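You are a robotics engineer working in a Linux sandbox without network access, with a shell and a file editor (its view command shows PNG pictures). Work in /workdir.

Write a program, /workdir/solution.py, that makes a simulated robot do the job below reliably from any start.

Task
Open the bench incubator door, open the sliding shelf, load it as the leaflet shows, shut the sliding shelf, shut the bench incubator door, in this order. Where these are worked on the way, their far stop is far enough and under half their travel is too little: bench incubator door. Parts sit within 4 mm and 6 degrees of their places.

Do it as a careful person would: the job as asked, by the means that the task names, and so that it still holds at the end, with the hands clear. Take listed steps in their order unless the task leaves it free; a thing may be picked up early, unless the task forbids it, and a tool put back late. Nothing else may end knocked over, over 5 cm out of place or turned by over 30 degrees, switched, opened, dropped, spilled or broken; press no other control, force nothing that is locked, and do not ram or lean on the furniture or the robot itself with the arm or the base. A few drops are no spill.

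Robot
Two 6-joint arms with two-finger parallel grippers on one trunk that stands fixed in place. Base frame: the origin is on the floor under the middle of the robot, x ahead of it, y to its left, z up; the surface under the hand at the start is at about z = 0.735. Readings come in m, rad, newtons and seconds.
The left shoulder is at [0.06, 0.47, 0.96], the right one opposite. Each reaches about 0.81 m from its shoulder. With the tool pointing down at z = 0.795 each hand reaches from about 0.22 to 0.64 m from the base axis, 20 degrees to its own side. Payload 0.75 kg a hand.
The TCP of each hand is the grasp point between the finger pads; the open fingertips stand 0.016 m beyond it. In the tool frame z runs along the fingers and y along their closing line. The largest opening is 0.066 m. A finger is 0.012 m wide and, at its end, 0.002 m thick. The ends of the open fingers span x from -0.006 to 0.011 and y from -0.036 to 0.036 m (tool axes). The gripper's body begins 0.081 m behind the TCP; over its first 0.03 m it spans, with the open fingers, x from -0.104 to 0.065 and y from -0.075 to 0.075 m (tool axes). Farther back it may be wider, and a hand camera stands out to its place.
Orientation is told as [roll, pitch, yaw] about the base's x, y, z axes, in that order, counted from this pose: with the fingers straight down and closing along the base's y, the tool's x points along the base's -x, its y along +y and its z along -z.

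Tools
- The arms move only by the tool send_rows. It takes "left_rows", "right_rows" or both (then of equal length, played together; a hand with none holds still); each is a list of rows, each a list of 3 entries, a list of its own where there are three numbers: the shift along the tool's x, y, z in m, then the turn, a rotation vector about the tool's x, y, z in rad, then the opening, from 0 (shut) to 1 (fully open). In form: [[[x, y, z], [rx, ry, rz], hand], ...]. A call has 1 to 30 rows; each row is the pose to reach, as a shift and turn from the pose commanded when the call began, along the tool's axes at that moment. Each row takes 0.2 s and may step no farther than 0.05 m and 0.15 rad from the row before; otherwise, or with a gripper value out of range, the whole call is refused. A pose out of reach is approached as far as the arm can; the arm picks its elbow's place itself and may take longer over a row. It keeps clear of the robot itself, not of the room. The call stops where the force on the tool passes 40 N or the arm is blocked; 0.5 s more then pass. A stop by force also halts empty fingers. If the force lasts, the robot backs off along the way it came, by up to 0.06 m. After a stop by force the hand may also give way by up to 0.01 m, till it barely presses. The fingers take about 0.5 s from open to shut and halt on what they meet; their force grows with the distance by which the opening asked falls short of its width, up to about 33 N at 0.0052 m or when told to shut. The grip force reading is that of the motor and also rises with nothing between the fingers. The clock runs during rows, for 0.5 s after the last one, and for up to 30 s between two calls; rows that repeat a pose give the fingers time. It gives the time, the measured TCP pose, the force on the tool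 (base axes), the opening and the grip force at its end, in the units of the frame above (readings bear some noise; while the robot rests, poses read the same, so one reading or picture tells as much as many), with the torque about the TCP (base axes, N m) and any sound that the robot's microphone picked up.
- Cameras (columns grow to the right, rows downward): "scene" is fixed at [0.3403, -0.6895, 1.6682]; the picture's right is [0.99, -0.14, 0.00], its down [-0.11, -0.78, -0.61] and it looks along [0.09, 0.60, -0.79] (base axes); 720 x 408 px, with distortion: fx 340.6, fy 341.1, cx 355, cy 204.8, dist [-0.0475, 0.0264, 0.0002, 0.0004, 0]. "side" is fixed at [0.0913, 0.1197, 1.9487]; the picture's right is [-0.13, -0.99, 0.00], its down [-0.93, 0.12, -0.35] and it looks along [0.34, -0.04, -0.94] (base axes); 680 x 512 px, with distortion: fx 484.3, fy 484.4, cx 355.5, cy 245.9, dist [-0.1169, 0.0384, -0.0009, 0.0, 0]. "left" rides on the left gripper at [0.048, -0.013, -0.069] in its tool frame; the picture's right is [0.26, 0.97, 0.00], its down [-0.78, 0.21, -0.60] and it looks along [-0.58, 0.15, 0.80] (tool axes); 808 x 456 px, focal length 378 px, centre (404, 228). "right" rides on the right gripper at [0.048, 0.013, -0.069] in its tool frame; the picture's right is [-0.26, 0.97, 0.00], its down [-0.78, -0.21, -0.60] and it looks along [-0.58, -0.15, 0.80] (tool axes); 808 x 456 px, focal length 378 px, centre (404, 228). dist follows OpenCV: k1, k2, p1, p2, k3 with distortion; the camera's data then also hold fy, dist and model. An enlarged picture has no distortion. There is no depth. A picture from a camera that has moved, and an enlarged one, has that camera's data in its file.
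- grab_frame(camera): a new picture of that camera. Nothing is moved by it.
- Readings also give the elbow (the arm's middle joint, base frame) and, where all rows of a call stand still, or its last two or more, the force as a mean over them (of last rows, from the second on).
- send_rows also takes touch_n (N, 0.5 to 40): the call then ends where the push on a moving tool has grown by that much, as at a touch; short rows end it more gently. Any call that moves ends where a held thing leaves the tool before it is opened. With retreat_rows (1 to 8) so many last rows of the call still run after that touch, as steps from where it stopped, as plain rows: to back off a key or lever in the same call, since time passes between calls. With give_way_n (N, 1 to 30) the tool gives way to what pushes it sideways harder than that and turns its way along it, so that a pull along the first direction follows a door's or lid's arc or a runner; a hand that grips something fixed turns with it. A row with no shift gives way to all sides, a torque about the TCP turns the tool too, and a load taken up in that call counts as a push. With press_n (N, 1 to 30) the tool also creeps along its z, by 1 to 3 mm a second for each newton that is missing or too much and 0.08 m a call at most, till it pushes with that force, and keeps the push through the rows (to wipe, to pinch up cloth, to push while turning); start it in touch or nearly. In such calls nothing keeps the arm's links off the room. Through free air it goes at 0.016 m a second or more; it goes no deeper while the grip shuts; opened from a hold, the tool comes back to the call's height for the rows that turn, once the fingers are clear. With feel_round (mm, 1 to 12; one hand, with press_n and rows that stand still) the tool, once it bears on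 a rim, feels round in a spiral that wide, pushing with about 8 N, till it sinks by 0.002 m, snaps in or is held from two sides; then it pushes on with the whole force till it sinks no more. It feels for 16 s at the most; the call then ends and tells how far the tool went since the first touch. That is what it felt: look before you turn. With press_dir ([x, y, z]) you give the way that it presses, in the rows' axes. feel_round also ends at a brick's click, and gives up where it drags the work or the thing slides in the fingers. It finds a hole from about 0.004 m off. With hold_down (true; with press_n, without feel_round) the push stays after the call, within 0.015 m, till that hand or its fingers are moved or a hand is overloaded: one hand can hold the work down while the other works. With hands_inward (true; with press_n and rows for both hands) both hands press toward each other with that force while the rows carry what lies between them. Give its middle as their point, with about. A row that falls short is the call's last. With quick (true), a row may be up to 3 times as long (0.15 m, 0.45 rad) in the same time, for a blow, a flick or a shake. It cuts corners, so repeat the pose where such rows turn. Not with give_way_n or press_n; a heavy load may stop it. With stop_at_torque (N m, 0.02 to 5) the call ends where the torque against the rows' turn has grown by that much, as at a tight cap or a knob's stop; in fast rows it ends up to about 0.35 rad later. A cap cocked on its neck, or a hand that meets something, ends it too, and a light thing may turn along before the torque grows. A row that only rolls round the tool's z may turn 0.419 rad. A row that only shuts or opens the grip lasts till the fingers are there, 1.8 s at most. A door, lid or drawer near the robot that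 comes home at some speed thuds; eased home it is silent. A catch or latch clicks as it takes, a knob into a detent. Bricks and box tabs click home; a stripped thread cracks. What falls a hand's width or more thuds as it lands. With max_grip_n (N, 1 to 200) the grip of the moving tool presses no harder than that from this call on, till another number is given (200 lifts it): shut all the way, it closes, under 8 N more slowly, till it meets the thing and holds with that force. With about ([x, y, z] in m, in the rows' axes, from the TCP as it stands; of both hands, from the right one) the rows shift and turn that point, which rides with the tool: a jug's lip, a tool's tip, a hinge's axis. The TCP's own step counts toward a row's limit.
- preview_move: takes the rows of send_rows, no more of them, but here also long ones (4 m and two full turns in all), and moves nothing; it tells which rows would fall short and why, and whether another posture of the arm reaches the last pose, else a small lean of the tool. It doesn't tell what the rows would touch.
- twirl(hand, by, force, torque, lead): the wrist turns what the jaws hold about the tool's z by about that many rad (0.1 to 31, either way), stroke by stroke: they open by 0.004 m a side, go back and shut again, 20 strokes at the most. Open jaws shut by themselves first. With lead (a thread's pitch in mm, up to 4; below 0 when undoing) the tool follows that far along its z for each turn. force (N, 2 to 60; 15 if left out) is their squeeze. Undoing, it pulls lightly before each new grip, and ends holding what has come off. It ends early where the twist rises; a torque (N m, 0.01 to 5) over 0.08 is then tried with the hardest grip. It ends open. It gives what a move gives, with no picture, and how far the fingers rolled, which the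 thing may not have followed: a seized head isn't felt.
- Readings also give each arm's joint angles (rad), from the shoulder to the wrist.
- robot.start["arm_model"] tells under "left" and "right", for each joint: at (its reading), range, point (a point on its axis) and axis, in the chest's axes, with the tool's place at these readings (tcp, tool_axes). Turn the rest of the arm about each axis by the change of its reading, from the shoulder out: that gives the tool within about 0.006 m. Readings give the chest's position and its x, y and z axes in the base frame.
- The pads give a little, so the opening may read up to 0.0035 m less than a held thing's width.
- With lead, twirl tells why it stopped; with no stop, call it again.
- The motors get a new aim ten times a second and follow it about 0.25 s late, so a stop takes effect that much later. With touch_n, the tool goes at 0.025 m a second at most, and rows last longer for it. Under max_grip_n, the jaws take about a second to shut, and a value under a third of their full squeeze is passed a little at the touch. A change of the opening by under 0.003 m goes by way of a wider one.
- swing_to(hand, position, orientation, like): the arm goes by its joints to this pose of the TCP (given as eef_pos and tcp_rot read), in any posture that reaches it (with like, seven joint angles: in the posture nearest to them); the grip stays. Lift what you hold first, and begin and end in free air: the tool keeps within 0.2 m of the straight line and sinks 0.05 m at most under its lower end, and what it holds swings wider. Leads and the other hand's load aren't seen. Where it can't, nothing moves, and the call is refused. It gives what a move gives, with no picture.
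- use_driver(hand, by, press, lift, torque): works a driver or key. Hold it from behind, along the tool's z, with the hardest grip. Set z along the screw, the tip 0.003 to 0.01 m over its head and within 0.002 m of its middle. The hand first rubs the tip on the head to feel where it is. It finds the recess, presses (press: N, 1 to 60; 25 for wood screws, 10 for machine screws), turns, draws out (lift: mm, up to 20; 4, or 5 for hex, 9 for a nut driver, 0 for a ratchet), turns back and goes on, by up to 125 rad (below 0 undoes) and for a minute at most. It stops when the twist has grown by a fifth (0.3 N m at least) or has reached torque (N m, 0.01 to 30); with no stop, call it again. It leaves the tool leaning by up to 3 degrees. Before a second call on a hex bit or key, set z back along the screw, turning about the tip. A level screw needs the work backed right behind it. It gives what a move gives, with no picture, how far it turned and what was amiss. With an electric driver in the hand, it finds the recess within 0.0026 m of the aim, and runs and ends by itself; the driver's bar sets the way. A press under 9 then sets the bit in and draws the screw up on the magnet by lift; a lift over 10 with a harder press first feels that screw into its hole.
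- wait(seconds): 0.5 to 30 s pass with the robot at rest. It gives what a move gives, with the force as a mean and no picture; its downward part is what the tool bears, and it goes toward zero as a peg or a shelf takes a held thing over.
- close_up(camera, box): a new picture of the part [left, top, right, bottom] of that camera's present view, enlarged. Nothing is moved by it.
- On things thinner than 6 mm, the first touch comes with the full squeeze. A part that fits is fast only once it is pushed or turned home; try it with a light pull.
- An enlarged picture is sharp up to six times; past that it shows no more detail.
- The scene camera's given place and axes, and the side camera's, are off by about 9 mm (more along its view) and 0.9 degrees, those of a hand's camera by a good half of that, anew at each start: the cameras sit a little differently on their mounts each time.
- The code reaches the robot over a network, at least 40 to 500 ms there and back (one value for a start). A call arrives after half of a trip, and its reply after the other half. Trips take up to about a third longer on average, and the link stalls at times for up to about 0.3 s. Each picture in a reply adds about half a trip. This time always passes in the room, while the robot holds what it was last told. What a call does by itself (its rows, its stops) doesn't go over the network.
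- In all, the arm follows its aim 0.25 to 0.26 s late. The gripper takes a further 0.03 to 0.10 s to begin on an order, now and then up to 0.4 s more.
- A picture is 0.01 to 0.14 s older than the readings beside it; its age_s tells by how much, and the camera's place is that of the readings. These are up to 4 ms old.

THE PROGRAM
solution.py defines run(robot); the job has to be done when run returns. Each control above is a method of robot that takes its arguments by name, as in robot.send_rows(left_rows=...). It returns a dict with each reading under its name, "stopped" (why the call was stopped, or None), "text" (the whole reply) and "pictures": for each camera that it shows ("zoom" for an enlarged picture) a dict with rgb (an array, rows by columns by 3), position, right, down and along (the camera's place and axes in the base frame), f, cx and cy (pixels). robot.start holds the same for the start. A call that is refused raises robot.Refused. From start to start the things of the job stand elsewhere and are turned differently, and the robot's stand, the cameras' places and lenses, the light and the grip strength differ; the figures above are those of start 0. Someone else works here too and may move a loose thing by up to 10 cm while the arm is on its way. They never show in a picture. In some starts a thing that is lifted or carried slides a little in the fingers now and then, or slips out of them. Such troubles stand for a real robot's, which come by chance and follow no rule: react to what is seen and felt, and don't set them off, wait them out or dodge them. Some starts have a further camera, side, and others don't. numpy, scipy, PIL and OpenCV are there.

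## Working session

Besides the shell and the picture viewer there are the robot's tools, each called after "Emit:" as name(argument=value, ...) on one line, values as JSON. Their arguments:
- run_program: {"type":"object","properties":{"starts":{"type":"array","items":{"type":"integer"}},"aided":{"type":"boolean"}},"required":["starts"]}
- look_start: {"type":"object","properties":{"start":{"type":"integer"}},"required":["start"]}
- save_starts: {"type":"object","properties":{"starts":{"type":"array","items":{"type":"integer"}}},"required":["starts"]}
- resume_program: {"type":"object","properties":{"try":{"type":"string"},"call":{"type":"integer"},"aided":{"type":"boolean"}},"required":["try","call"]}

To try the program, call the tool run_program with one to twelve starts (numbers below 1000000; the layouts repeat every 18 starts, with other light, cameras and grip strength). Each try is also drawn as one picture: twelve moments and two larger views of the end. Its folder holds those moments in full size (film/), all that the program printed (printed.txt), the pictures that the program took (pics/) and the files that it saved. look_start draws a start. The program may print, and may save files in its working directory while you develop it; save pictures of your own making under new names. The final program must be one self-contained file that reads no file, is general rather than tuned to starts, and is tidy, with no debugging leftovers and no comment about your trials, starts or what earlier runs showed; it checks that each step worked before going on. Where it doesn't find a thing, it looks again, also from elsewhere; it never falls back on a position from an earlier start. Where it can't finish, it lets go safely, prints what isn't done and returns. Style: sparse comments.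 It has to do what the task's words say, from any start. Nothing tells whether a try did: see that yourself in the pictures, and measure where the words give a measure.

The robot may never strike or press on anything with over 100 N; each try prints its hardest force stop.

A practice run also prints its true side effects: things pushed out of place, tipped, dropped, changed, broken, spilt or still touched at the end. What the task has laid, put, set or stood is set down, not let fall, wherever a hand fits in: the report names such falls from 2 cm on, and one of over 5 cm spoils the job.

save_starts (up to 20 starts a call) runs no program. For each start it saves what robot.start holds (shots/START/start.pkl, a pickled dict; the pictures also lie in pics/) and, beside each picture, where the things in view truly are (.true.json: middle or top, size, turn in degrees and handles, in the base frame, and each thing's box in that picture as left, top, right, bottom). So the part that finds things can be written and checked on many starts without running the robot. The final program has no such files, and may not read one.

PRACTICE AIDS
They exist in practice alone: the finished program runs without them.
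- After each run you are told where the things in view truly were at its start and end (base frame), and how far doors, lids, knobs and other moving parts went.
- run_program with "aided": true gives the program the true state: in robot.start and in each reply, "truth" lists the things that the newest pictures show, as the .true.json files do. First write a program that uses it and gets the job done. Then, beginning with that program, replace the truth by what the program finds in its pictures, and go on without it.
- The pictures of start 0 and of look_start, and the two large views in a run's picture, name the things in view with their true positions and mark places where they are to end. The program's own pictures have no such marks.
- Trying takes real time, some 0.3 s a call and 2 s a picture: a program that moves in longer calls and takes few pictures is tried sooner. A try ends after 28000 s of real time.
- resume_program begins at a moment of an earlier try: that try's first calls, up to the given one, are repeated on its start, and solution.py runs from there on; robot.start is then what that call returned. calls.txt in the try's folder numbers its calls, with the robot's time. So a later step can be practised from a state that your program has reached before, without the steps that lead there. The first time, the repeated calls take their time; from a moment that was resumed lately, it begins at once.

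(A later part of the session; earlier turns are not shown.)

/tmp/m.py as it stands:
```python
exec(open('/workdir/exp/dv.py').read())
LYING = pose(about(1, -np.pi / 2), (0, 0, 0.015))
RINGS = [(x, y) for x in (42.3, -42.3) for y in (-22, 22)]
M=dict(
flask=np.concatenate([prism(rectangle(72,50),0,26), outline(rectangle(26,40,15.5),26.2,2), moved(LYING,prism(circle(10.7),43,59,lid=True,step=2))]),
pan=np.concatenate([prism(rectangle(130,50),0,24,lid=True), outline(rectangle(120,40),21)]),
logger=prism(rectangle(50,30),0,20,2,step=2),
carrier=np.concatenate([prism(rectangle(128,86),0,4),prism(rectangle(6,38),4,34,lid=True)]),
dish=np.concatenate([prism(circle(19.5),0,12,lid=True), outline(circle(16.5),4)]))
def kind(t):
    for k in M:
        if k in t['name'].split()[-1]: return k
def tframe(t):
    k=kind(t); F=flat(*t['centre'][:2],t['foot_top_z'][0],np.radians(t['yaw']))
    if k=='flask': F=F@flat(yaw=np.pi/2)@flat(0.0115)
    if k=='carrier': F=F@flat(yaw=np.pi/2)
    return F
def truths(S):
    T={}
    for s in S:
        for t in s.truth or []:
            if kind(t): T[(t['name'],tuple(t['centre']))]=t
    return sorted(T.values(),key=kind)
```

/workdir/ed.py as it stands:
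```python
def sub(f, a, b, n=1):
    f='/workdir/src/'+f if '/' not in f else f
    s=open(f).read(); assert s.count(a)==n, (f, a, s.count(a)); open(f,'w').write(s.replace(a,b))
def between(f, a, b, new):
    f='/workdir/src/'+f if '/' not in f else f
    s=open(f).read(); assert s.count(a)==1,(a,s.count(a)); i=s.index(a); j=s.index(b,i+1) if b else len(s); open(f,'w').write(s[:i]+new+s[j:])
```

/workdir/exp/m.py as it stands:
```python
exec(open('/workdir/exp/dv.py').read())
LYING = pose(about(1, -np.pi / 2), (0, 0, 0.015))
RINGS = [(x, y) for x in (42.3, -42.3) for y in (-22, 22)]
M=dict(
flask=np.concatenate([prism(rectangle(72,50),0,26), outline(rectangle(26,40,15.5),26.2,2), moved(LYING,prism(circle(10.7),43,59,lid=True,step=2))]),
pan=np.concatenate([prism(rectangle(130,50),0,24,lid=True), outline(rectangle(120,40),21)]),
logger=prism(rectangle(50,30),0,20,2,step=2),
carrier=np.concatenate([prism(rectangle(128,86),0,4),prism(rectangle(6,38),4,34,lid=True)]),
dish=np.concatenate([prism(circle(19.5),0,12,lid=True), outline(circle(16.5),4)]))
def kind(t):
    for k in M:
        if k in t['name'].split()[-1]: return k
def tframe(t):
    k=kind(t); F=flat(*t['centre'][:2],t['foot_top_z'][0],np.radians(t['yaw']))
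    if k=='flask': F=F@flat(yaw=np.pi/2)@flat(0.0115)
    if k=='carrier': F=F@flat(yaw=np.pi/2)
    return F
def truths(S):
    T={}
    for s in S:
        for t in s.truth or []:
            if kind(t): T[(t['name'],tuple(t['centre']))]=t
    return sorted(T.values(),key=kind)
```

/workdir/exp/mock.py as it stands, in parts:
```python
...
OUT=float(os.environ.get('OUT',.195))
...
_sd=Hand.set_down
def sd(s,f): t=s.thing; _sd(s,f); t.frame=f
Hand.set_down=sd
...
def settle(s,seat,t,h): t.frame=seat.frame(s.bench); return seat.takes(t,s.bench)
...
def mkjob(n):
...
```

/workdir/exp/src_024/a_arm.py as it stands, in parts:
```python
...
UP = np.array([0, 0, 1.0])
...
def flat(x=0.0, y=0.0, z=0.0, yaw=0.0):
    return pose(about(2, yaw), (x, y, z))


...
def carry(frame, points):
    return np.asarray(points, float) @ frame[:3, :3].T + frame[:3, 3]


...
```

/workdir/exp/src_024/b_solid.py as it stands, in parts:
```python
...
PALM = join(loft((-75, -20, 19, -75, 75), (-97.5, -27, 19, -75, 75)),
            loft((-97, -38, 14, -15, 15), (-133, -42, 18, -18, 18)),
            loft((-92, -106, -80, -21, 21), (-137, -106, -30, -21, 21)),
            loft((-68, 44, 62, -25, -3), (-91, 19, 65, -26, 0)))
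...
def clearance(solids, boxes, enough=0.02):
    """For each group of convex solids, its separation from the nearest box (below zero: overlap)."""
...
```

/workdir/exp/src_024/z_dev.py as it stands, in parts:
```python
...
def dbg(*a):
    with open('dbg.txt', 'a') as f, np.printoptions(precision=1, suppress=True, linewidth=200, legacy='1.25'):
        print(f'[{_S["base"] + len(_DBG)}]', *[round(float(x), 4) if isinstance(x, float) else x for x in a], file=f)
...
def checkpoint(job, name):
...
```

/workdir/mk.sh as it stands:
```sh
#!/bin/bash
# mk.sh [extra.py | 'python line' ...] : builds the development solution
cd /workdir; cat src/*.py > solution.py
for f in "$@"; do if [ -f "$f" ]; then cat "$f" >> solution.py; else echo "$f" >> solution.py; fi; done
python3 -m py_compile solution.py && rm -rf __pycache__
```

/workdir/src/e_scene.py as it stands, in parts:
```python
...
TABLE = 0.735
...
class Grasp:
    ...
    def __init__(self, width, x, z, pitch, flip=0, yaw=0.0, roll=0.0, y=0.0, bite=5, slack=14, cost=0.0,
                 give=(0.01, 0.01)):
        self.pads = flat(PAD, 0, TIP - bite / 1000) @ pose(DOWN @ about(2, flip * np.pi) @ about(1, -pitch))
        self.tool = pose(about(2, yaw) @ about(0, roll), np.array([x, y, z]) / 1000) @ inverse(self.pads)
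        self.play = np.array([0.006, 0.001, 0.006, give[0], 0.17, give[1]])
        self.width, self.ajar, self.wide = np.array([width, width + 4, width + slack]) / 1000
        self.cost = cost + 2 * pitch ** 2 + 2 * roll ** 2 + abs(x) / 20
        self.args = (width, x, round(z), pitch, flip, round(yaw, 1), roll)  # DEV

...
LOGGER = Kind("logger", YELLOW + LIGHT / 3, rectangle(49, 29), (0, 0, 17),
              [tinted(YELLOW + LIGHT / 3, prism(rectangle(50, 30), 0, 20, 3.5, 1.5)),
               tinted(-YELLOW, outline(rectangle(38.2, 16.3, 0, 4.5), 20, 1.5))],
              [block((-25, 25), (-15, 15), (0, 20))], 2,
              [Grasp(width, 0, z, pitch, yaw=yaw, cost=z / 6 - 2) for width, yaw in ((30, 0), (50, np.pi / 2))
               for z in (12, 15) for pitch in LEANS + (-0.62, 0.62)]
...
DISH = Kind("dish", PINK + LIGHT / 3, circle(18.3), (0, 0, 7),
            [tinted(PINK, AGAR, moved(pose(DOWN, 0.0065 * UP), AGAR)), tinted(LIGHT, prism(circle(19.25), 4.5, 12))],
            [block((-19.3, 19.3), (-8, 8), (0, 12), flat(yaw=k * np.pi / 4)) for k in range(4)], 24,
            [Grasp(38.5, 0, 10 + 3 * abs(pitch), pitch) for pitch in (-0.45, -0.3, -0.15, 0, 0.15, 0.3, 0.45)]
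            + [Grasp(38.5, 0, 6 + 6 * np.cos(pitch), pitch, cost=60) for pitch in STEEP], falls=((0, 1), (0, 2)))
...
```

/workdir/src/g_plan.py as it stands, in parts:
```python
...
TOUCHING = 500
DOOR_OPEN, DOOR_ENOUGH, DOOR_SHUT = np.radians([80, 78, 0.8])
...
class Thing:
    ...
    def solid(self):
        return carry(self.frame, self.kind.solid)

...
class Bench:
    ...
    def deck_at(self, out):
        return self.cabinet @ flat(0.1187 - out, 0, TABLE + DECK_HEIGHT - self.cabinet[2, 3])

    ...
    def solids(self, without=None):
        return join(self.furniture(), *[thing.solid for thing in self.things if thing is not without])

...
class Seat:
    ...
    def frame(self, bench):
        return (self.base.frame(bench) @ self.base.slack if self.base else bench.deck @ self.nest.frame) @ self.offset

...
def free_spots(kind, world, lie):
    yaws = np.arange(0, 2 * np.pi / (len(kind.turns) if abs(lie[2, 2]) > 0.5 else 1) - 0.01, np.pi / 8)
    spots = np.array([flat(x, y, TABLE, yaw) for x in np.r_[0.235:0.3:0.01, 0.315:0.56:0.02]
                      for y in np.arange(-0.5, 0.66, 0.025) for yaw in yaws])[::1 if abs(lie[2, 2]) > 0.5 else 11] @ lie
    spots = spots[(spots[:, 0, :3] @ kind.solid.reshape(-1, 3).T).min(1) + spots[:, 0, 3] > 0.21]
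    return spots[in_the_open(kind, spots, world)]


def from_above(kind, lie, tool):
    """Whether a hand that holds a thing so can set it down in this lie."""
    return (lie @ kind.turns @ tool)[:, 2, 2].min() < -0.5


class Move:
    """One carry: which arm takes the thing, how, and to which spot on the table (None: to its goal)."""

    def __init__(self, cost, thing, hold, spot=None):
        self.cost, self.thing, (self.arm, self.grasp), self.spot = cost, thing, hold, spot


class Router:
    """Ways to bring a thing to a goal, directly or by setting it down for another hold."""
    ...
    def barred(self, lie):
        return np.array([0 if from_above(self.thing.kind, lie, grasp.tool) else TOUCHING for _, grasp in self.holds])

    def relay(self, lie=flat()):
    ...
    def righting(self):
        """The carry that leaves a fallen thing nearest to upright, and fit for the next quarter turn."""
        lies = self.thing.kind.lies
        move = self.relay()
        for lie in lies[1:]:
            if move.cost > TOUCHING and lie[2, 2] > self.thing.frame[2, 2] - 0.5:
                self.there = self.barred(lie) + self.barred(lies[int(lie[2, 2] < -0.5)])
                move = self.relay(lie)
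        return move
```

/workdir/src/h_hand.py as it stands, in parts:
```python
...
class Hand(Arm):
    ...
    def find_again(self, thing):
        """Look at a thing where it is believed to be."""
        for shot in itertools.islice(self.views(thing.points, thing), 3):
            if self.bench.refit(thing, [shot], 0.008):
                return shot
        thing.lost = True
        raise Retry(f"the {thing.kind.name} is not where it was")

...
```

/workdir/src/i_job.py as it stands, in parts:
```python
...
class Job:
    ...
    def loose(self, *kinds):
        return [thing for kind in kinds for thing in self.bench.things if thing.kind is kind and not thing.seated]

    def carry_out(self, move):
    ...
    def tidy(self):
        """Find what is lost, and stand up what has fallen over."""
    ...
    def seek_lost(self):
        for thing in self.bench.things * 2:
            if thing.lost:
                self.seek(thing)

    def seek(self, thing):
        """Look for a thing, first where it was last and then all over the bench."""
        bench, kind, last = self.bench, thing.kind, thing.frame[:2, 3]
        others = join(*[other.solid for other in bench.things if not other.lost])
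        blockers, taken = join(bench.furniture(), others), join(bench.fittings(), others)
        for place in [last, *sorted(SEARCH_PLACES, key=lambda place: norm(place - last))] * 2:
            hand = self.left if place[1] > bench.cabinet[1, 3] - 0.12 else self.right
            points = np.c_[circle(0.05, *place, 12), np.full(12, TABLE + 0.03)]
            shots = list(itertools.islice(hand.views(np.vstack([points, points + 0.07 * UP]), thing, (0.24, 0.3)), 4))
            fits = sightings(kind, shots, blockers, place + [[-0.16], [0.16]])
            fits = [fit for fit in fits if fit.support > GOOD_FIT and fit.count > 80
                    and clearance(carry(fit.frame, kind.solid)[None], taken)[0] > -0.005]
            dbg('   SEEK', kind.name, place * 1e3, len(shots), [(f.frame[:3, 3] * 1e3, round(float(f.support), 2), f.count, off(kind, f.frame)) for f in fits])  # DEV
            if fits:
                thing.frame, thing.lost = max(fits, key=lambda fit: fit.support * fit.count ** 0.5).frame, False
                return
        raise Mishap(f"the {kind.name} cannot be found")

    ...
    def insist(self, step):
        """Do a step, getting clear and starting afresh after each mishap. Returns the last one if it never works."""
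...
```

```bash
cd /workdir; export OMP_NUM_THREADS=1; sed -i 's/fit.count \*\* 0.5/fit.count ** 0.7/' src/i_job.py; sed -i 's/^def sd(s,f): t=s.thing; _sd(s,f); t.frame=f/def sd(s,f,*a): _sd(s,f,*a)/' exp/mock.py
cat > exp/mk2.py <<'E'
# mk2.py: righting in the mock
__name__='x'; exec(open('/workdir/exp/mock.py').read())
for n,K,lie,x,y,z,yaw in eval(sys.argv[1]):
    J=mkjob(n); b=J.bench; b.angle=DOOR_OPEN; b.deck=b.deck_at(OUT); J.drawn=OUT
    for s in J.seats[:K]: settle(J,s,J.loose(s.kind)[0],None)
    t=J.loose(J.seats[K].kind)[0]; t.frame=flat(x,y,TABLE+z,yaw)@t.kind.lies[lie]; t0=time.process_time()
    print('--',n,t.kind.name,lie,x,y,z,'clear',clearance(t.solid[None]+.001*UP,b.solids(t))*1e3)
    try: J.tidy()
    except Mishap as e: print(e)
    print(t.frame[2],ST,round(time.process_time()-t0),flush=True)
E
V=1 python3 exp/mk2.py "[(2,3,2,.339,.115,0,0),(2,3,1,.3,.3,0,1),(2,3,2,.45,.11,.0095,0),(2,3,2,.42,.05,0,0)]" > /tmp/a1 2>&1 & V=1 python3 exp/mk2.py "[(4,1,5,.28,.0,0,.4),(4,1,1,.28,.0,0,2),(4,1,3,.28,.0,0,-1),(4,1,2,.41,.14,.088,.3)]" > /tmp/a2 2>&1; wait; grep -v search /tmp/a1 /tmp/a2 -h
```

```text
-- 2 dish 2 0.339 0.115 0 clear [1.]
2s dish left 188 (38.5, 0, 2, np.float64(2.36), 0, 0.0, 0.0) [0.34 0.12] (array([0.32, 0.53]), np.float64(-2.75))
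8s dish left 147 (38.5, 0, 6, np.float64(-1.57), 0, 0.0, 0.0) [0.32 0.53] (array([0.37, 0.55]), np.float64(-0.79))
10s dish left 105 (38.5, 0, 11, np.float64(0.65), 0, 0.0, 0.0) [0.37 0.55] (array([0.34, 0.5 ]), np.float64(0.0))
[0.   0.   1.   0.73] {'rows': 511, 'pics': 12, 'moves': 3, 'worst': np.float64(188.46718370789782), 'margin': 0.008} 10
-- 2 dish 1 0.3 0.3 0 clear [-23.]
15s blue flask left 87 (50, 0, 20, 0, 0, 0.0, 0.0) [0.35 0.32] (array([0.28, 0.1 ]), np.float64(-1.57))
19s orange flask left 56 (50, 0, 20, 0, 0, 0.0, 0.0) [0.33 0.24] (array([0.38, 0.53]), np.float64(2.36))
23s orange flask left 70 (50, 0, 20, 0, 0, 0.0, 0.0) [0.34 0.4 ] (array([0.29, 0.53]), np.float64(2.36))
27s orange flask left 63 (50, 0, 20, 0, 1, 0.0, 0.0) [0.45 0.25] (array([0.44, 0.58]), np.float64(1.96))
31s blue flask left 143 (50, -10, 20, 0, 1, 0.0, 0.0) [0.46 0.32] (array([ 0.29, -0.05]), np.float64(-0.79))
35s blue flask left 5220 (50, -10, 14, 0, 0, 0.0, 0.0) [0.46 0.39] (array([ 0.42, -0.22]), np.float64(1.57))
there is no way to move the blue flask
[-1.    0.    0.    0.75] {'rows': 807, 'pics': 20, 'moves': 6, 'worst': np.float64(5220.247503011714), 'margin': 0.02} 24
-- 2 dish 2 0.45 0.11 0.0095 clear [10.5]
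38s dish left 150 (38.5, 0, 2, np.float64(2.22), 0, 0.0, 0.0) [0.45 0.11] (array([0.33, 0.1 ]), np.float64(0.79))
44s dish left 140 (38.5, 0, 10, np.float64(0.79), 0, 0.0, 0.0) [0.33 0.1 ] (array([0.42, 0.1 ]), np.float64(3.14))
49s dish left 140 (38.5, 0, 11, np.float64(0.65), 0, 0.0, 0.0) [0.42 0.1 ] (array([0.36, 0.1 ]), np.float64(-2.75))
57s dish left 139 (38.5, 0, 11, np.float64(0.65), 0, 0.0, 0.0) [0.36 0.1 ] (array([0.42, 0.1 ]), np.float64(3.14))
61s dish left 140 (38.5, 0, 11, np.float64(0.65), 0, 0.0, 0.0) [0.42 0.1 ] (array([0.36, 0.1 ]), np.float64(-2.75))
69s dish left 139 (38.5, 0, 11, np.float64(0.65), 0, 0.0, 0.0) [0.36 0.1 ] (array([0.42, 0.1 ]), np.float64(3.14))
73s dish left 140 (38.5, 0, 11, np.float64(0.65), 0, 0.0, 0.0) [0.42 0.1 ] (array([0.36, 0.1 ]), np.float64(-2.75))
the dish cannot be stood up again
[1.   0.   0.   0.75] {'rows': 1179, 'pics': 31, 'moves': 7, 'worst': np.float64(150.07978002054548), 'margin': 0.02} 38
-- 2 dish 2 0.42 0.05 0 clear [1.]
78s dish left 167 (38.5, 0, 2, np.float64(-2.36), 0, 0.0, 0.0) [0.42 0.05] (array([0.33, 0.1 ]), np.float64(0.79))
84s dish left 140 (38.5, 0, 10, np.float64(0.79), 0, 0.0, 0.0) [0.33 0.1 ] (array([0.42, 0.1 ]), np.float64(3.14))
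89s dish left 140 (38.5, 0, 11, np.float64(0.65), 0, 0.0, 0.0) [0.42 0.1 ] (array([0.36, 0.1 ]), np.float64(-2.75))
96s dish left 139 (38.5, 0, 11, np.float64(0.65), 0, 0.0, 0.0) [0.36 0.1 ] (array([0.42, 0.1 ]), np.float64(3.14))
101s dish left 140 (38.5, 0, 11, np.float64(0.65), 0, 0.0, 0.0) [0.42 0.1 ] (array([0.36, 0.1 ]), np.float64(-2.75))
109s dish left 139 (38.5, 0, 11, np.float64(0.65), 0, 0.0, 0.0) [0.36 0.1 ] (array([0.42, 0.1 ]), np.float64(3.14))
113s dish left 140 (38.5, 0, 11, np.float64(0.65), 0, 0.0, 0.0) [0.42 0.1 ] (array([0.36, 0.1 ]), np.float64(-2.75))
the dish cannot be stood up again
[1.   0.   0.   0.75] {'rows': 1268, 'pics': 31, 'moves': 7, 'worst': np.float64(166.6126398300208), 'margin': 0.02} 40
-- 4 logger 5 0.28 0.0 0 clear [1.]
4s logger left 111 (30, 0, 8, np.float64(-2.49), 0, 0, 0.0) [ 0.28 -0.  ] (array([0.33, 0.09]), np.float64(0.79))
7s logger left 20 (30, 0, 12, 0.62, 0, 0, 0.0) [0.33 0.09] (array([0.43, 0.1 ]), np.float64(3.14))
11s logger left 19 (30, 0, 12, 0.62, 0, 0, 0.0) [0.43 0.1 ] (array([0.42, 0.15]), np.float64(-2.75))
14s logger left 19 (30, 0, 12, 0.62, 0, 0, 0.0) [0.42 0.15] (array([0.43, 0.1 ]), np.float64(3.14))
17s logger left 19 (30, 0, 12, 0.62, 0, 0, 0.0) [0.43 0.1 ] (array([0.42, 0.15]), np.float64(-2.75))
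20s logger left 19 (30, 0, 12, 0.62, 0, 0, 0.0) [0.42 0.15] (array([0.43, 0.1 ]), np.float64(3.14))
23s logger left 19 (30, 0, 12, 0.62, 0, 0, 0.0) [0.43 0.1 ] (array([0.42, 0.15]), np.float64(-2.75))
the logger cannot be stood up again
[1.   0.   0.   0.76] {'rows': 1276, 'pics': 31, 'moves': 7, 'worst': np.float64(111.30948408395719), 'margin': 0.02} 22
-- 4 logger 1 0.28 0.0 0 clear [1.]
24s logger right 103 (50, 0, 10, np.float64(-1.57), 0, 1.6, 0.0) [ 0.28 -0.01] (array([ 0.35, -0.19]), np.float64(0.79))
28s logger right 208 (50, 0, 15, 0.62, 0, 1.6, 0.0) [ 0.35 -0.19] (array([ 0.3 , -0.17]), np.float64(0.39))
[0.   0.   1.   0.74] {'rows': 362, 'pics': 8, 'moves': 2, 'worst': np.float64(208.32374918494344), 'margin': 0.02} 5
-- 4 logger 3 0.28 0.0 0 clear [1.]
29s logger right 87 (30, 0, 10, np.float64(1.57), 0, 0, 0.0) [0.27 0.01] (array([ 0.35, -0.19]), np.float64(-0.79))
33s logger right 151 (30, 0, 15, 0.5, 0, 0, 0.0) [ 0.35 -0.19] (array([0.27, 0.1 ]), np.float64(1.57))
[0.   0.   1.   0.73] {'rows': 392, 'pics': 8, 'moves': 2, 'worst': np.float64(151.02294453604105), 'margin': 0.02} 6
-- 4 logger 2 0.41 0.14 0.088 clear [1.]
36s logger left 96 (50, 0, 10, np.float64(1.57), 0, 1.6, 0.0) [0.4  0.14] (array([0.45, 0.58]), np.float64(-1.57))
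38s logger left 58 (50, 0, 15, -0.75, 0, 1.6, 0.0) [0.45 0.58] (array([0.34, 0.63]), np.float64(1.18))
[0.   0.   1.   0.74] {'rows': 390, 'pics': 8, 'moves': 2, 'worst': np.float64(95.8201502388841), 'margin': 0.02} 3
```

```bash
cd /workdir; export OMP_NUM_THREADS=1; python3 - <<'E'
from ed import *
between('g_plan.py','def from_above','class Move','''def from_above(kind, lie, tool):
    """Whether a hand that holds a thing so stays off the floor with the thing in this lie."""
    return any(carry(frame, PALM)[..., 2].min() > 0.006 for frame in lie @ kind.turns @ tool)


''')
sub('g_plan.py','else 11]','else 5]')
between('g_plan.py','        move = self.relay()\n        for lie',None,'''        for lie in [lie for lie in lies if lie[2, 2] > self.thing.frame[2, 2] - 0.6]:
            self.there = self.barred(lie) + self.barred(lies[int(lie[2, 2] < -0.5)])
            move = self.relay(lie)
            if move.cost < TOUCHING:
                break
        return move
''')
sub('e_scene.py',"round(z), pitch, flip","round(z), float(pitch), flip")
E
V=1 python3 exp/mk2.py "[(2,3,2,.339,.115,0,0),(2,3,1,.3,.55,0,1),(2,3,2,.45,.11,.0975,0),(2,3,2,.42,.05,0,0)]" > /tmp/a1 2>&1 & V=1 python3 exp/mk2.py "[(4,1,5,.28,.0,0,.4),(4,1,1,.28,.0,0,2),(4,1,3,.28,.0,0,-1),(4,1,2,.41,.14,.088,.3),(4,5,2,.25,.0,0,.3)]" > /tmp/a2 2>&1; wait; grep -v search /tmp/a1 /tmp/a2 -h | sed 's/np.float64//g; s/array//g'
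```

```text
-- 2 dish 2 0.339 0.115 0 clear [1.]
3s dish left 216 (38.5, 0, 2, 2.36, 0, 0.0, 0.0) [0.34 0.12] (([0.34, 0.58]), (3.14))
10s dish left 179 (38.5, 0, 2, -2.36, 0, 0.0, 0.0) [0.34 0.58] (([0.38, 0.53]), (-2.75))
12s dish left 106 (38.5, 0, 10, -0.79, 0, 0.0, 0.0) [0.38 0.53] (([0.4 , 0.58]), (0.0))
[0.   0.   1.   0.73] {'rows': 605, 'pics': 12, 'moves': 3, 'worst': (216.33318376198469), 'margin': 0.008} 13
-- 2 dish 1 0.3 0.55 0 clear [1.]
17s dish left 149 (38.5, 0, 6, 1.57, 0, 0.0, 0.0) [0.3  0.54] (([0.28, 0.51]), (-1.57))
19s dish left 107 (38.5, 0, 10, -0.92, 0, 0.0, 0.0) [0.28 0.51] (([0.38, 0.58]), (0.0))
[0.   0.   1.   0.73] {'rows': 369, 'pics': 8, 'moves': 2, 'worst': (148.99393630727644), 'margin': 0.02} 6
-- 2 dish 2 0.45 0.11 0.0975 clear [6.5]
24s dish right 161 (38.5, 0, 2, 2.22, 0, 0.0, 0.0) [0.45 0.11] (([ 0.42, -0.28]), (2.75))
30s dish right 57 (38.5, 0, 11, 0.45, 0, 0.0, 0.0) [ 0.42 -0.28] (([ 0.48, -0.25]), (0.0))
[0.   0.   1.   0.73] {'rows': 356, 'pics': 8, 'moves': 2, 'worst': (160.65314374643188), 'margin': 0.015} 12
-- 2 dish 2 0.42 0.05 0 clear [1.]
38s dish left 167 (38.5, 0, 2, -2.36, 0, 0.0, 0.0) [0.42 0.05] (([0.34, 0.1 ]), (-2.36))
45s dish left 102 (38.5, 0, 11, 0.65, 0, 0.0, 0.0) [0.34 0.1 ] (([0.4, 0.1]), (0.0))
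[0.   0.   1.   0.73] {'rows': 541, 'pics': 11, 'moves': 2, 'worst': (166.56191769690028), 'margin': 0.02} 15
-- 4 logger 5 0.28 0.0 0 clear [1.]
4s logger left 108 (30, 0, 8, -2.49, 0, 0, 0.0) [ 0.28 -0.  ] (([0.34, 0.11]), (-2.36))
8s logger left 24 (30, 0, 15, 0.75, 0, 0, 0.0) [0.34 0.11] (([0.4 , 0.13]), (0.0))
[0.   0.   1.   0.73] {'rows': 576, 'pics': 11, 'moves': 2, 'worst': (108.31437710188291), 'margin': 0.011} 8
-- 4 logger 1 0.28 0.0 0 clear [1.]
10s logger right 103 (50, 0, 10, -1.57, 0, 1.6, 0.0) [ 0.28 -0.01] (([ 0.37, -0.19]), (0.39))
14s logger right 26 (50, 0, 15, 0.62, 0, 1.6, 0.0) [ 0.37 -0.19] (([ 0.32, -0.2 ]), (1.18))
[0.   0.   1.   0.73] {'rows': 365, 'pics': 8, 'moves': 2, 'worst': (103.44057253310318), 'margin': 0.02} 5
-- 4 logger 3 0.28 0.0 0 clear [1.]
16s logger right 87 (30, 0, 10, 1.57, 0, 0, 0.0) [0.27 0.01] (([ 0.31, -0.19]), (-0.79))
20s logger right 24 (30, 0, 15, 0.5, 0, 0, 0.0) [ 0.31 -0.19] (([ 0.38, -0.2 ]), (2.75))
[0.   0.   1.   0.73] {'rows': 356, 'pics': 8, 'moves': 2, 'worst': (86.58863003663998), 'margin': 0.02} 7
-- 4 logger 2 0.41 0.14 0.088 clear [1.]
22s logger left 98 (50, 0, 10, 1.57, 0, 1.6, 0.0) [0.4  0.14] (([0.44, 0.55]), (-1.96))
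24s logger left 30 (50, 0, 15, -0.75, 0, 1.6, 0.0) [0.44 0.55] (([0.4 , 0.58]), (0.79))
[0.   0.   1.   0.73] {'rows': 367, 'pics': 8, 'moves': 2, 'worst': (98.39820284659095), 'margin': 0.02} 4
-- 4 dish 2 0.25 0.0 0 clear [1.]
28s dish left 231 (38.5, 0, 2, 2.36, 0, 0.0, 0.0) [ 0.25 -0.  ] (([0.33, 0.55]), (0.79))
33s dish left 102 (38.5, 0, 11, 0.65, 0, 0.0, 0.0) [0.33 0.55] (([0.4 , 0.55]), (0.0))
[0.   0.   1.   0.73] {'rows': 442, 'pics': 8, 'moves': 2, 'worst': (230.81874794972111), 'margin': 0.008} 9
```

```bash
cd /workdir; cat > exp/e25.py <<'E'


def experiment(job, steps):
    job.insist(job.survey); checkpoint(job, 'exp')
    n = int(os.getcwd().split('start')[-1])
    for kind in ((DISH, LOGGER) if n % 2 else (LOGGER, DISH)):
        thing = min(job.loose(kind), key=lambda t: Router(job.hands, t, t.frame, job.bench, job.bench).here.min())
        def topple():
            job.seek_lost()
            for _ in range(5):
                if thing.frame[2, 2] < -0.5: return
                R = Router(job.hands, thing, thing.frame, job.bench, job.bench)
                mid = kind.lies[1 if kind is DISH or n % 3 else 3]
                for lie, nxt in ([(kind.lies[-1], kind.lies[-1]), (mid, kind.lies[-1])] if thing.fallen else [(mid, kind.lies[-1]), (flat(), mid)]):
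                    R.there = R.barred(lie) + R.barred(nxt); m = R.relay(lie)
                    if m.cost < TOUCHING: break
                job.carry_out(m); dbg('TOPPLED', thing.frame[2] * 10)
                thing.lost = True; job.seek_lost(); dbg('SOUGHT', thing.frame[2] * 10)
        dbg('R', job.insist(topple))
        dbg('R', job.insist(job.tidy))
        job.insist(lambda: (job.left if thing.frame[1, 3] > 0 else job.right).find_again(thing))
E
./mk.sh exp/e25.py
```

```text
(no output)
```

Emit:
run_program(starts=[1,2,3,6], aided=true)

```text
start 1: the program ran to its end; ended at 740 s after 306 calls; force stops 0; side effects: none; picture: runs/025_start1/film.png
truly, at the start (base frame, m): bench incubator door middle [0.498, 0.061, 0.871], turned to 0.0 degrees (shut 0.0, open 150.0); sliding shelf middle [0.628, 0.047, 0.824], slid to 0.0 (shut 0.0, open 0.235); orange-capped flask middle [0.324, 0.454, 0.772], turned -87.0 degrees; blue-capped flask middle [0.302, 0.383, 0.772], turned -91.0 degrees; orange-capped flask middle [0.34, 0.283, 0.772], turned 172.0 degrees; blue-capped flask middle [0.452, 0.455, 0.772], turned -92.0 degrees; blue-capped flask middle [0.437, 0.375, 0.772], turned -95.0 degrees; orange-capped flask middle [0.446, 0.291, 0.772], turned -83.0 degrees; dish carrier middle [0.278, -0.304, 0.752], turned -25.0 degrees; small culture dish middle [0.486, -0.347, 0.741], turned -1.0 degrees; small culture dish middle [0.36, -0.529, 0.741], turned 38.0 degrees; small culture dish middle [0.3, -0.443, 0.741], turned 26.0 degrees; small culture dish middle [0.423, -0.22, 0.741], turned 45.0 degrees; wick pan middle [0.346, -0.022, 0.747], turned -5.0 degrees; temperature logger middle [0.552, -0.279, 0.745], turned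 -143.0 degrees
truly, at the end (base frame, m): bench incubator door middle [0.498, 0.061, 0.871], turned to 0.0 degrees (shut 0.0, open 150.0); sliding shelf middle [0.628, 0.047, 0.824], slid to 0.0 (shut 0.0, open 0.235); orange-capped flask middle [0.324, 0.454, 0.772], turned -87.0 degrees; blue-capped flask middle [0.302, 0.383, 0.772], turned -91.0 degrees; orange-capped flask middle [0.34, 0.283, 0.772], turned 172.0 degrees; blue-capped flask middle [0.452, 0.455, 0.772], turned -92.0 degrees; blue-capped flask middle [0.437, 0.375, 0.772], turned -95.0 degrees; orange-capped flask middle [0.446, 0.291, 0.772], turned -83.0 degrees; dish carrier middle [0.278, -0.304, 0.752], turned -25.0 degrees; small culture dish middle [0.486, -0.347, 0.741], turned -1.0 degrees; small culture dish middle [0.358, -0.533, 0.741], turned 37.0 degrees; small culture dish middle [0.484, -0.395, 0.741], turned -69.0 degrees; small culture dish middle [0.423, -0.22, 0.741], turned 45.0 degrees; wick pan middle [0.346, -0.022, 0.747], turned -5.0 degrees; temperature logger middle [0.496, -0.222, 0.745], turned 24.0 degrees; light switch rocker middle [0.45, 0.695, 1.193], turned to 7.0 degrees (shut -7.0, open 7.0)
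truly, parts that move: bench incubator door turns from 0 (shut) to 150 (open) degrees: 0 at the start, 0 to 0 on the way, 0 at the end; sliding shelf slides from 0 (shut) to 235 (open) mm: 0 at the start, 0 to 0 on the way, 0 at the end; light switch rocker turns from -7 (shut) to 7 (open) degrees: 7 at the start, 7 to 7 on the way, 7 at the end

start 2: the program ran to its end; ended at 1282 s after 515 calls; force stops 0; side effects: none; picture: runs/025_start2/film.png
truly, at the start (base frame, m): bench incubator door middle [0.498, 0.011, 0.871], turned to 0.0 degrees (shut 0.0, open 150.0); sliding shelf middle [0.628, -0.003, 0.824], slid to 0.0 (shut 0.0, open 0.235); orange-capped flask middle [0.326, 0.399, 0.772], turned -82.0 degrees; blue-capped flask middle [0.339, 0.316, 0.772], turned -88.0 degrees; orange-capped flask middle [0.323, 0.235, 0.772], turned -88.0 degrees; blue-capped flask middle [0.452, 0.393, 0.772], turned -93.0 degrees; blue-capped flask middle [0.451, 0.319, 0.772], turned -86.0 degrees; orange-capped flask middle [0.443, 0.248, 0.772], turned -88.0 degrees; dish carrier middle [0.288, -0.091, 0.752], turned -100.0 degrees; small culture dish middle [0.402, -0.231, 0.741], turned 145.0 degrees; small culture dish middle [0.334, -0.505, 0.741], turned 159.0 degrees; small culture dish middle [0.28, -0.198, 0.741], turned 67.0 degrees; small culture dish middle [0.456, -0.346, 0.741], turned 34.0 degrees; wick pan middle [0.371, 0.046, 0.747], turned 82.0 degrees; temperature logger middle [0.56, -0.271, 0.745], turned 107.0 degrees
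truly, at the end (base frame, m): bench incubator door middle [0.498, 0.011, 0.871], turned to 0.0 degrees (shut 0.0, open 150.0); sliding shelf middle [0.628, -0.003, 0.824], slid to 0.0 (shut 0.0, open 0.235); orange-capped flask middle [0.326, 0.399, 0.772], turned -82.0 degrees; blue-capped flask middle [0.339, 0.316, 0.772], turned -88.0 degrees; orange-capped flask middle [0.323, 0.235, 0.772], turned -88.0 degrees; blue-capped flask middle [0.452, 0.393, 0.772], turned -93.0 degrees; blue-capped flask middle [0.451, 0.319, 0.772], turned -86.0 degrees; orange-capped flask middle [0.443, 0.248, 0.772], turned -88.0 degrees; dish carrier middle [0.288, -0.091, 0.752], turned -100.0 degrees; small culture dish middle [0.457, -0.201, 0.741], turned -6.0 degrees; small culture dish middle [0.475, -0.277, 0.741], turned 91.0 degrees; small culture dish middle [0.28, -0.198, 0.741], turned 67.0 degrees; small culture dish middle [0.456, -0.346, 0.741], turned 34.0 degrees; wick pan middle [0.371, 0.046, 0.747], turned 82.0 degrees; temperature logger middle [0.535, -0.35, 0.745], turned 179.0 degrees; light switch rocker middle [0.45, 0.645, 1.193], turned to 7.0 degrees (shut -7.0, open 7.0)
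truly, parts that move: bench incubator door turns from 0 (shut) to 150 (open) degrees: 0 at the start, 0 to 0 on the way, 0 at the end; sliding shelf slides from 0 (shut) to 235 (open) mm: 0 at the start, 0 to 0 on the way, 0 at the end; light switch rocker turns from -7 (shut) to 7 (open) degrees: 7 at the start, 7 to 7 on the way, 7 at the end

start 3: the program ran to its end; ended at 997 s after 436 calls; force stops 0; side effects: none; picture: runs/025_start3/film.png
truly, at the start (base frame, m): bench incubator door middle [0.498, 0.061, 0.871], turned to 0.0 degrees (shut 0.0, open 150.0); sliding shelf middle [0.628, 0.047, 0.824], slid to 0.0 (shut 0.0, open 0.235); orange-capped flask middle [0.324, 0.454, 0.772], turned -87.0 degrees; blue-capped flask middle [0.323, 0.359, 0.772], turned -96.0 degrees; orange-capped flask middle [0.324, 0.285, 0.772], turned -88.0 degrees; blue-capped flask middle [0.448, 0.468, 0.772], turned 140.0 degrees; blue-capped flask middle [0.446, 0.372, 0.772], turned -91.0 degrees; orange-capped flask middle [0.445, 0.294, 0.772], turned -84.0 degrees; dish carrier middle [0.442, 0.109, 0.752], turned 173.0 degrees; small culture dish middle [0.376, -0.254, 0.741], turned -3.0 degrees; small culture dish middle [0.505, -0.369, 0.741], turned -63.0 degrees; small culture dish middle [0.343, -0.335, 0.741], turned 66.0 degrees; small culture dish middle [0.445, -0.194, 0.741], turned 176.0 degrees; wick pan middle [0.339, -0.166, 0.747], turned -27.0 degrees; temperature logger middle [0.449, -0.288, 0.745], turned 170.0 degrees
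truly, at the end (base frame, m): bench incubator door middle [0.498, 0.061, 0.871], turned to 0.0 degrees (shut 0.0, open 150.0); sliding shelf middle [0.628, 0.047, 0.824], slid to 0.0 (shut 0.0, open 0.235); orange-capped flask middle [0.324, 0.454, 0.772], turned -87.0 degrees; blue-capped flask middle [0.323, 0.359, 0.772], turned -96.0 degrees; orange-capped flask middle [0.324, 0.285, 0.772], turned -88.0 degrees; blue-capped flask middle [0.448, 0.468, 0.772], turned 140.0 degrees; blue-capped flask middle [0.446, 0.372, 0.772], turned -91.0 degrees; orange-capped flask middle [0.445, 0.294, 0.772], turned -84.0 degrees; dish carrier middle [0.442, 0.109, 0.752], turned 173.0 degrees; small culture dish middle [0.376, -0.254, 0.741], turned -3.0 degrees; small culture dish middle [0.493, -0.222, 0.741], turned -95.0 degrees; small culture dish middle [0.343, -0.335, 0.741], turned 66.0 degrees; small culture dish middle [0.445, -0.194, 0.741], turned 176.0 degrees; wick pan middle [0.339, -0.166, 0.747], turned -27.0 degrees; temperature logger middle [0.496, -0.3, 0.745], turned -157.0 degrees; light switch rocker middle [0.45, 0.695, 1.193], turned to 7.0 degrees (shut -7.0, open 7.0)
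truly, parts that move: bench incubator door turns from 0 (shut) to 150 (open) degrees: 0 at the start, 0 to 0 on the way, 0 at the end; sliding shelf slides from 0 (shut) to 235 (open) mm: 0 at the start, 0 to 0 on the way, 0 at the end; light switch rocker turns from -7 (shut) to 7 (open) degrees: 7 at the start, 7 to 7 on the way, 7 at the end

start 6: the program ran to its end; ended at 2374 s after 904 calls; force stops 0; side effects: none; picture: runs/025_start6/film.png
truly, at the start (base frame, m): bench incubator door middle [0.498, 0.061, 0.871], turned to 0.0 degrees (shut 0.0, open 150.0); sliding shelf middle [0.628, 0.047, 0.824], slid to 0.0 (shut 0.0, open 0.235); orange-capped flask middle [0.327, 0.449, 0.772], turned -93.0 degrees; blue-capped flask middle [0.324, 0.371, 0.772], turned -94.0 degrees; orange-capped flask middle [0.304, 0.294, 0.772], turned -102.0 degrees; blue-capped flask middle [0.446, 0.451, 0.772], turned -93.0 degrees; blue-capped flask middle [0.452, 0.369, 0.772], turned -86.0 degrees; orange-capped flask middle [0.48, 0.296, 0.772], turned -95.0 degrees; dish carrier middle [0.463, 0.064, 0.752], turned -71.0 degrees; small culture dish middle [0.368, -0.074, 0.741], turned -3.0 degrees; small culture dish middle [0.541, -0.282, 0.741], turned 65.0 degrees; small culture dish middle [0.593, -0.17, 0.741], turned -50.0 degrees; small culture dish middle [0.298, -0.4, 0.741], turned -136.0 degrees; wick pan middle [0.459, -0.166, 0.747], turned -171.0 degrees; temperature logger middle [0.363, -0.307, 0.745], turned -48.0 degrees; leaflet middle [0.707, 0.473, 0.868], turned -82.0 degrees
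truly, at the end (base frame, m): bench incubator door middle [0.498, 0.061, 0.871], turned to 0.0 degrees (shut 0.0, open 150.0); sliding shelf middle [0.628, 0.047, 0.824], slid to 0.0 (shut 0.0, open 0.235); orange-capped flask middle [0.327, 0.449, 0.772], turned -93.0 degrees; blue-capped flask middle [0.324, 0.371, 0.772], turned -94.0 degrees; orange-capped flask middle [0.304, 0.294, 0.772], turned -102.0 degrees; blue-capped flask middle [0.446, 0.451, 0.772], turned -93.0 degrees; blue-capped flask middle [0.452, 0.369, 0.772], turned -86.0 degrees; orange-capped flask middle [0.48, 0.296, 0.772], turned -95.0 degrees; dish carrier middle [0.463, 0.064, 0.752], turned -71.0 degrees; small culture dish middle [0.339, -0.171, 0.755], turned 45.0 degrees; small culture dish middle [0.541, -0.282, 0.741], turned 65.0 degrees; small culture dish middle [0.593, -0.17, 0.741], turned -50.0 degrees; small culture dish middle [0.298, -0.4, 0.741], turned -136.0 degrees; wick pan middle [0.459, -0.166, 0.747], turned -171.0 degrees; temperature logger middle [0.437, -0.249, 0.745], turned -91.0 degrees
truly, parts that move: bench incubator door turns from 0 (shut) to 150 (open) degrees: 0 at the start, 0 to 0 on the way, 0 at the end; sliding shelf slides from 0 (shut) to 235 (open) mm: 0 at the start, 0 to 0 on the way, 0 at the end; light switch rocker turns from -7 (shut) to 7 (open) degrees: 7 at the start, 7 to 7 on the way, 7 at the end
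```

```bash
cd /workdir; for s in 1 2 3 6; do echo == $s; ./lg 025_start$s | grep 'MOVE\|RETRY\|SOUGHT\|TOPP\|\] R \|down\|Error' | sed 's/np.float64//g' | cut -c1-120 | head -60; done
```

```text
== 1
[80] MOVE dish right 157 (38.5, 0, 11, 0.65, 0, 0.0, 0.0) [296.3 -443.4] (([375., -481.]), 1.57)
[94] down -0.2262
[97] TOPPLED [10. 0. 0. 7.5]
[106] SOUGHT [-0.1 -0.1 10. 7.3]
[106] MOVE dish right 158 (38.5, 0, 11, 0.65, 0, 0.0, 0.0) [371.3 -495.6] (([417.3, -480.5]), 1.96)
[121] down -0.3934
[124] TOPPLED [10. 0. 0. 7.5]
[134] SOUGHT [-10. -0. 0. 7.5]
[134] MOVE dish right 183 (38.5, 0, 1, -2.49, 0, 0.0, 0.0) [414.8 -480.8] (([455., -500.]), 3.14)
[151] down 0.7729
[154] TOPPLED [-0. 0. -10. 7.5]
[163] SOUGHT [-0. -0. -10. 7.5]
[163] R None
[163] MOVE dish right 168 (38.5, 0, 1, -2.49, 0, 0.0, 0.0) [456.3 -501.7] (([475., -419.]), -1.57)
[179] down -0.1013
[182] MOVE dish right 49 (38.5, 0, 11, 0.45, 0, 0.0, 0.0) [477. -417.2] (([535., -225.]), 0.0)
[189] !!!! RETRY the dish is not where it was
[200] R None
[202] MOVE logger right 93 (50, 0, 15, 0.62, 0, 1.6, 0.0) [548.9 -282.5] (([442.1, -307.1]), -2.36)
[221] down 3.2499
[224] TOPPLED [-0. 10. 0. 7.5]
[234] SOUGHT [-0. 10. -0. 7.5]
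[234] MOVE logger right 177 (50, 0, 9, 2.22, 0, 1.6, 0.0) [443.8 -301.9] (([415., -350.]), 3.14)
[251] down -0.7224
[254] TOPPLED [0. 0. -10. 7.5]
[264] SOUGHT [0. -0. -10. 7.5]
[264] R None
[264] MOVE logger right 104 (50, 0, 9, 2.22, 0, 1.6, 0.0) [415.8 -350.9] (([438.8, -284.2]), -2.75)
[280] down 0.0819
[283] MOVE logger right 27 (50, 0, 15, 0.62, 0, 1.6, 0.0) [441.8 -281.7] (([495., -225.]), 0.39)
[299] down -0.7502
[302] R None
== 2
[80] MOVE logger right 20 (30, 0, 15, 0.0, 0, 0, 0.0) [562.7 -268.4] (([555., -325.]), 0.0)
[95] down 2.1668
[98] TOPPLED [0. 0. 10. 7.4]
[108] SOUGHT [-0. 0. 10. 7.4]
[108] MOVE logger right 91 (50, 0, 15, 0.62, 0, 1.6, 0.0) [556.7 -324.4] (([515., -390.]), -0.0)
[127] down 2.1223
[130] TOPPLED [-0. 10. 0. 7.5]
[139] SOUGHT [-0. 10. -0. 7.5]
[139] MOVE logger right 176 (50, 0, 9, 2.22, 0, 1.6, 0.0) [518.6 -388.4] (([535., -350.]), -0.39)
[155] down 2.6259
[158] TOPPLED [-0. 0. -10. 7.6]
[169] SOUGHT [-0. 0. -10. 7.6]
[169] R None
[169] MOVE logger right 98 (50, 0, 9, 2.22, 0, 1.6, 0.0) [537.6 -354.3] (([515., -390.]), -0.0)
[185] down 0.8189
[188] MOVE logger right 26 (50, 0, 15, 0.62, 0, 1.6, 0.0) [519.2 -390.7] (([535., -350.]), 0.0)
[206] down 2.7089
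[209] R None
[212] MOVE dish right 155 (38.5, 0, 11, 0.65, 0, 0.0, 0.0) [337.6 -503.9] (([375., -481.]), 1.57)
[226] down 0.9206
[229] TOPPLED [10. 0. 0. 7.5]
[238] SOUGHT [0. 0. 10. 7.4]
[238] MOVE dish right 157 (38.5, 0, 11, 0.65, 0, 0.0, 0.0) [385.2 -496.3] (([432.7, -480.5]), 1.18)
[255] down 0.9176
[258] TOPPLED [10. 0. 0. 7.5]
[267] SOUGHT [-0. 0.9 10. 7.5]
[267] MOVE dish right 147 (38.5, 0, 11, 0.65, 0, 0.0, 0.0) [459.9 -358.5] (([415., -394.]), -1.57)
[273] !!!! RETRY the dish is not where it was
[283] MOVE dish right 149 (38.5, 0, 11, 0.65, 0, 0.0, 0.0) [406.2 -233.6] (([415., -269.]), -1.57)
[298] down 0.823
[301] TOPPLED [10. 0. 0. 7.5]
[337] SOUGHT [0.7 -0.3 10. 7.5]
[337] MOVE dish right 147 (38.5, 0, 11, 0.65, 0, 0.0, 0.0) [293.4 -201.8] (([335., -256.]), 1.57)
[345] !!!! RETRY the dish is not where it was
[416] MOVE dish right 183 (38.5, 0, 1, -2.49, 0, 0.0, 0.0) [433.1 -477.8] (([395., -500.]), 3.14)
[438] down 1.2484
[441] TOPPLED [0. -0. -10. 7.5]
[450] SOUGHT [0. 0. -10. 7.5]
[450] R None
[450] MOVE dish right 46 (38.5, 0, 11, 0.45, 0, 0.0, 0.0) [418.2 -267.9] (([455., -200.]), 0.0)
[467] down 0.4963
[470] MOVE dish right 161 (38.5, 0, 1, -2.49, 0, 0.0, 0.0) [400.8 -498.8] (([412.7, -419.5]), -1.18)
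[485] down 0.806
[488] MOVE dish right 50 (38.5, 0, 11, 0.45, 0, 0.0, 0.0) [414.9 -418.3] (([475., -275.]), 0.0)
[508] down 0.4776
[511] R None
== 3
[80] MOVE dish right 155 (38.5, 0, 11, 0.65, 0, 0.0, 0.0) [509.8 -368.8] (([477.3, -394.5]), -1.96)
[96] down 0.9767
[99] TOPPLED [10. 0. 0. 7.5]
[109] SOUGHT [-10. -0. -0. 7.5]
[109] MOVE dish right 186 (38.5, 0, 2, 2.22, 0, 0.0, 0.0) [484.3 -394.4] (([475., -350.]), 3.14)
[117] !!!! RETRY the dish has moved
[129] MOVE dish right 186 (38.5, 0, 2, 2.22, 0, 0.0, 0.0) [484. -394.2] (([475., -350.]), 3.14)
[138] !!!! RETRY the dish has moved
[149] MOVE dish right 186 (38.5, 0, 2, 2.22, 0, 0.0, 0.0) [484.4 -394.4] (([475., -350.]), 3.14)
[158] !!!! RETRY the dish has moved
[171] MOVE dish right 186 (38.5, 0, 2, 2.22, 0, 0.0, 0.0) [484.2 -394.3] (([475., -350.]), 3.14)
[183] !!!! RETRY the dish has moved
[194] MOVE dish right 186 (38.5, 0, 2, 2.22, 0, 0.0, 0.0) [483.8 -394.1] (([475., -350.]), 3.14)
[213] !!!! RETRY the dish has moved
[224] MOVE dish right 186 (38.5, 0, 2, 2.22, 0, 0.0, 0.0) [484.4 -394.3] (([475., -350.]), 3.14)
[243] !!!! RETRY the dish has moved
[254] MOVE dish right 186 (38.5, 0, 2, 2.22, 0, 0.0, 0.0) [483.9 -394.1] (([475., -350.]), 3.14)
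[282] down 1.8285
[285] TOPPLED [-0. -0. -10. 7.5]
[294] SOUGHT [0. -0. -10. 7.5]
[294] R None
[294] MOVE dish right 163 (38.5, 0, 1, -2.49, 0, 0.0, 0.0) [480.1 -348.] (([430.8, -370.8]), -0.79)
[311] down 0.65
[314] MOVE dish right 101 (38.5, 0, 11, 0.65, 0, 0.0, 0.0) [432.6 -367.5] (([495., -225.]), 0.0)
[332] down 0.8015
[335] R None
[338] MOVE logger right 87 (30, 0, 15, 0.5, 0, 0, 0.0) [453.6 -287.5] (([431.2, -340.8]), -1.18)
[352] down 0.8186
[355] TOPPLED [10. 0. 0. 7.6]
[365] SOUGHT [-10. 0. -0. 7.6]
[365] MOVE logger right 176 (30, 0, 9, 2.22, 0, 0, 0.0) [432.8 -337.8] (([395., -375.]), -0.79)
[381] down 1.153
[384] TOPPLED [-0. 0. -10. 7.6]
[393] SOUGHT [-0. -0. -10. 7.6]
[393] R None
[393] MOVE logger right 105 (50, 0, 8, -2.49, 0, 1.6, 0.0) [395.8 -370.2] (([451.2, -390.8]), 0.39)
[407] down 0.9289
[410] MOVE logger right 27 (50, 0, 15, 0.62, 0, 1.6, 0.0) [452.6 -389.2] (([495., -300.]), 0.39)
[429] down 2.5601
[432] R None
== 6
[80] MOVE logger right 88 (30, 0, 15, 0.5, 0, 0, 0.0) [362.8 -307.9] (([411.2, -290.8]), -1.18)
[95] down -0.5029
[98] TOPPLED [10. 0. 0. 7.6]
[108] SOUGHT [10. -0. 0. 7.6]
[108] MOVE logger right 175 (30, 0, 9, 2.22, 0, 0, 0.0) [413.7 -291.5] (([455., -275.]), -1.18)
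[123] down -0.2653
[126] TOPPLED [-0. 0. -10. 7.5]
[135] SOUGHT [0. -0. -10. 7.6]
[135] R None
[135] MOVE logger right 101 (30, 0, 9, 2.22, 0, 0, 0.0) [456.6 -274.1] (([491.2, -240.8]), -1.18)
[152] down -0.1801
[155] MOVE logger right 26 (30, 0, 15, 0.75, 0, 0, 0.0) [493.5 -240.9] (([435., -250.]), 1.57)
[172] down 0.5107
[175] R None
[178] MOVE dish right 156 (38.5, 0, 11, 0.65, 0, 0.0, 0.0) [367.4 -75.2] (([360.5, -127.3]), 2.75)
[198] down 0.1542
[201] TOPPLED [10. 0. 0. 7.5]
[211] SOUGHT [0. 0. 10. 7.3]
[211] MOVE dish right 161 (38.5, 0, 11, 0.65, 0, 0.0, 0.0) [384.1 -129.8] (([339.2, -179.2]), 2.36)
[228] down 0.1238
[231] TOPPLED [10. 0. 0. 7.5]
[386] SOUGHT [-10. -0. 0. 7.5]
[386] MOVE dish right 187 (38.5, 0, 2, 2.22, 0, 0.0, 0.0) [343. -175.7] (([335., -225.]), 3.14)
[392] !!!! RETRY the dish is not where it was
[438] MOVE dish right 149 (38.5, 0, 11, 0.65, 0, 0.0, 0.0) [583.6 -181.3] (([472.7, -319.5]), -1.18)
[445] !!!! RETRY the dish is not where it was
[474] MOVE dish right 147 (38.5, 0, 11, 0.65, 0, 0.0, 0.0) [346.4 -180.1] (([360.5, -127.3]), 2.75)
[481] !!!! RETRY the dish is not where it was
[509] MOVE dish right 187 (38.5, 0, 2, 2.22, 0, 0.0, 0.0) [342.7 -175.3] (([335., -225.]), 3.14)
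[516] !!!! RETRY the dish is not where it was
[596] MOVE dish right 147 (38.5, 0, 11, 0.65, 0, 0.0, 0.0) [315.7 -404.9] (([377.3, -380.5]), 1.96)
[602] !!!! RETRY the dish is not where it was
[772] MOVE dish right 147 (38.5, 0, 11, 0.65, 0, 0.0, 0.0) [341.7 -175.1] (([332.7, -219.5]), -1.18)
[779] !!!! RETRY the dish is not where it was
[821] MOVE dish right 149 (38.5, 0, 11, 0.65, 0, 0.0, 0.0) [579.8 -190.9] (([472.7, -319.5]), -1.18)
[828] !!!! RETRY the dish is not where it was
[828] R the dish is not where it was
[848] R None
[855] !!!! RETRY the dish is not where it was
[863] !!!! RETRY the dish is not where it was
[871] !!!! RETRY the dish is not where it was
[879] !!!! RETRY the dish is not where it was
[887] !!!! RETRY the dish is not where it was
[895] !!!! RETRY the dish is not where it was
[903] !!!! RETRY the dish is not where it was
```

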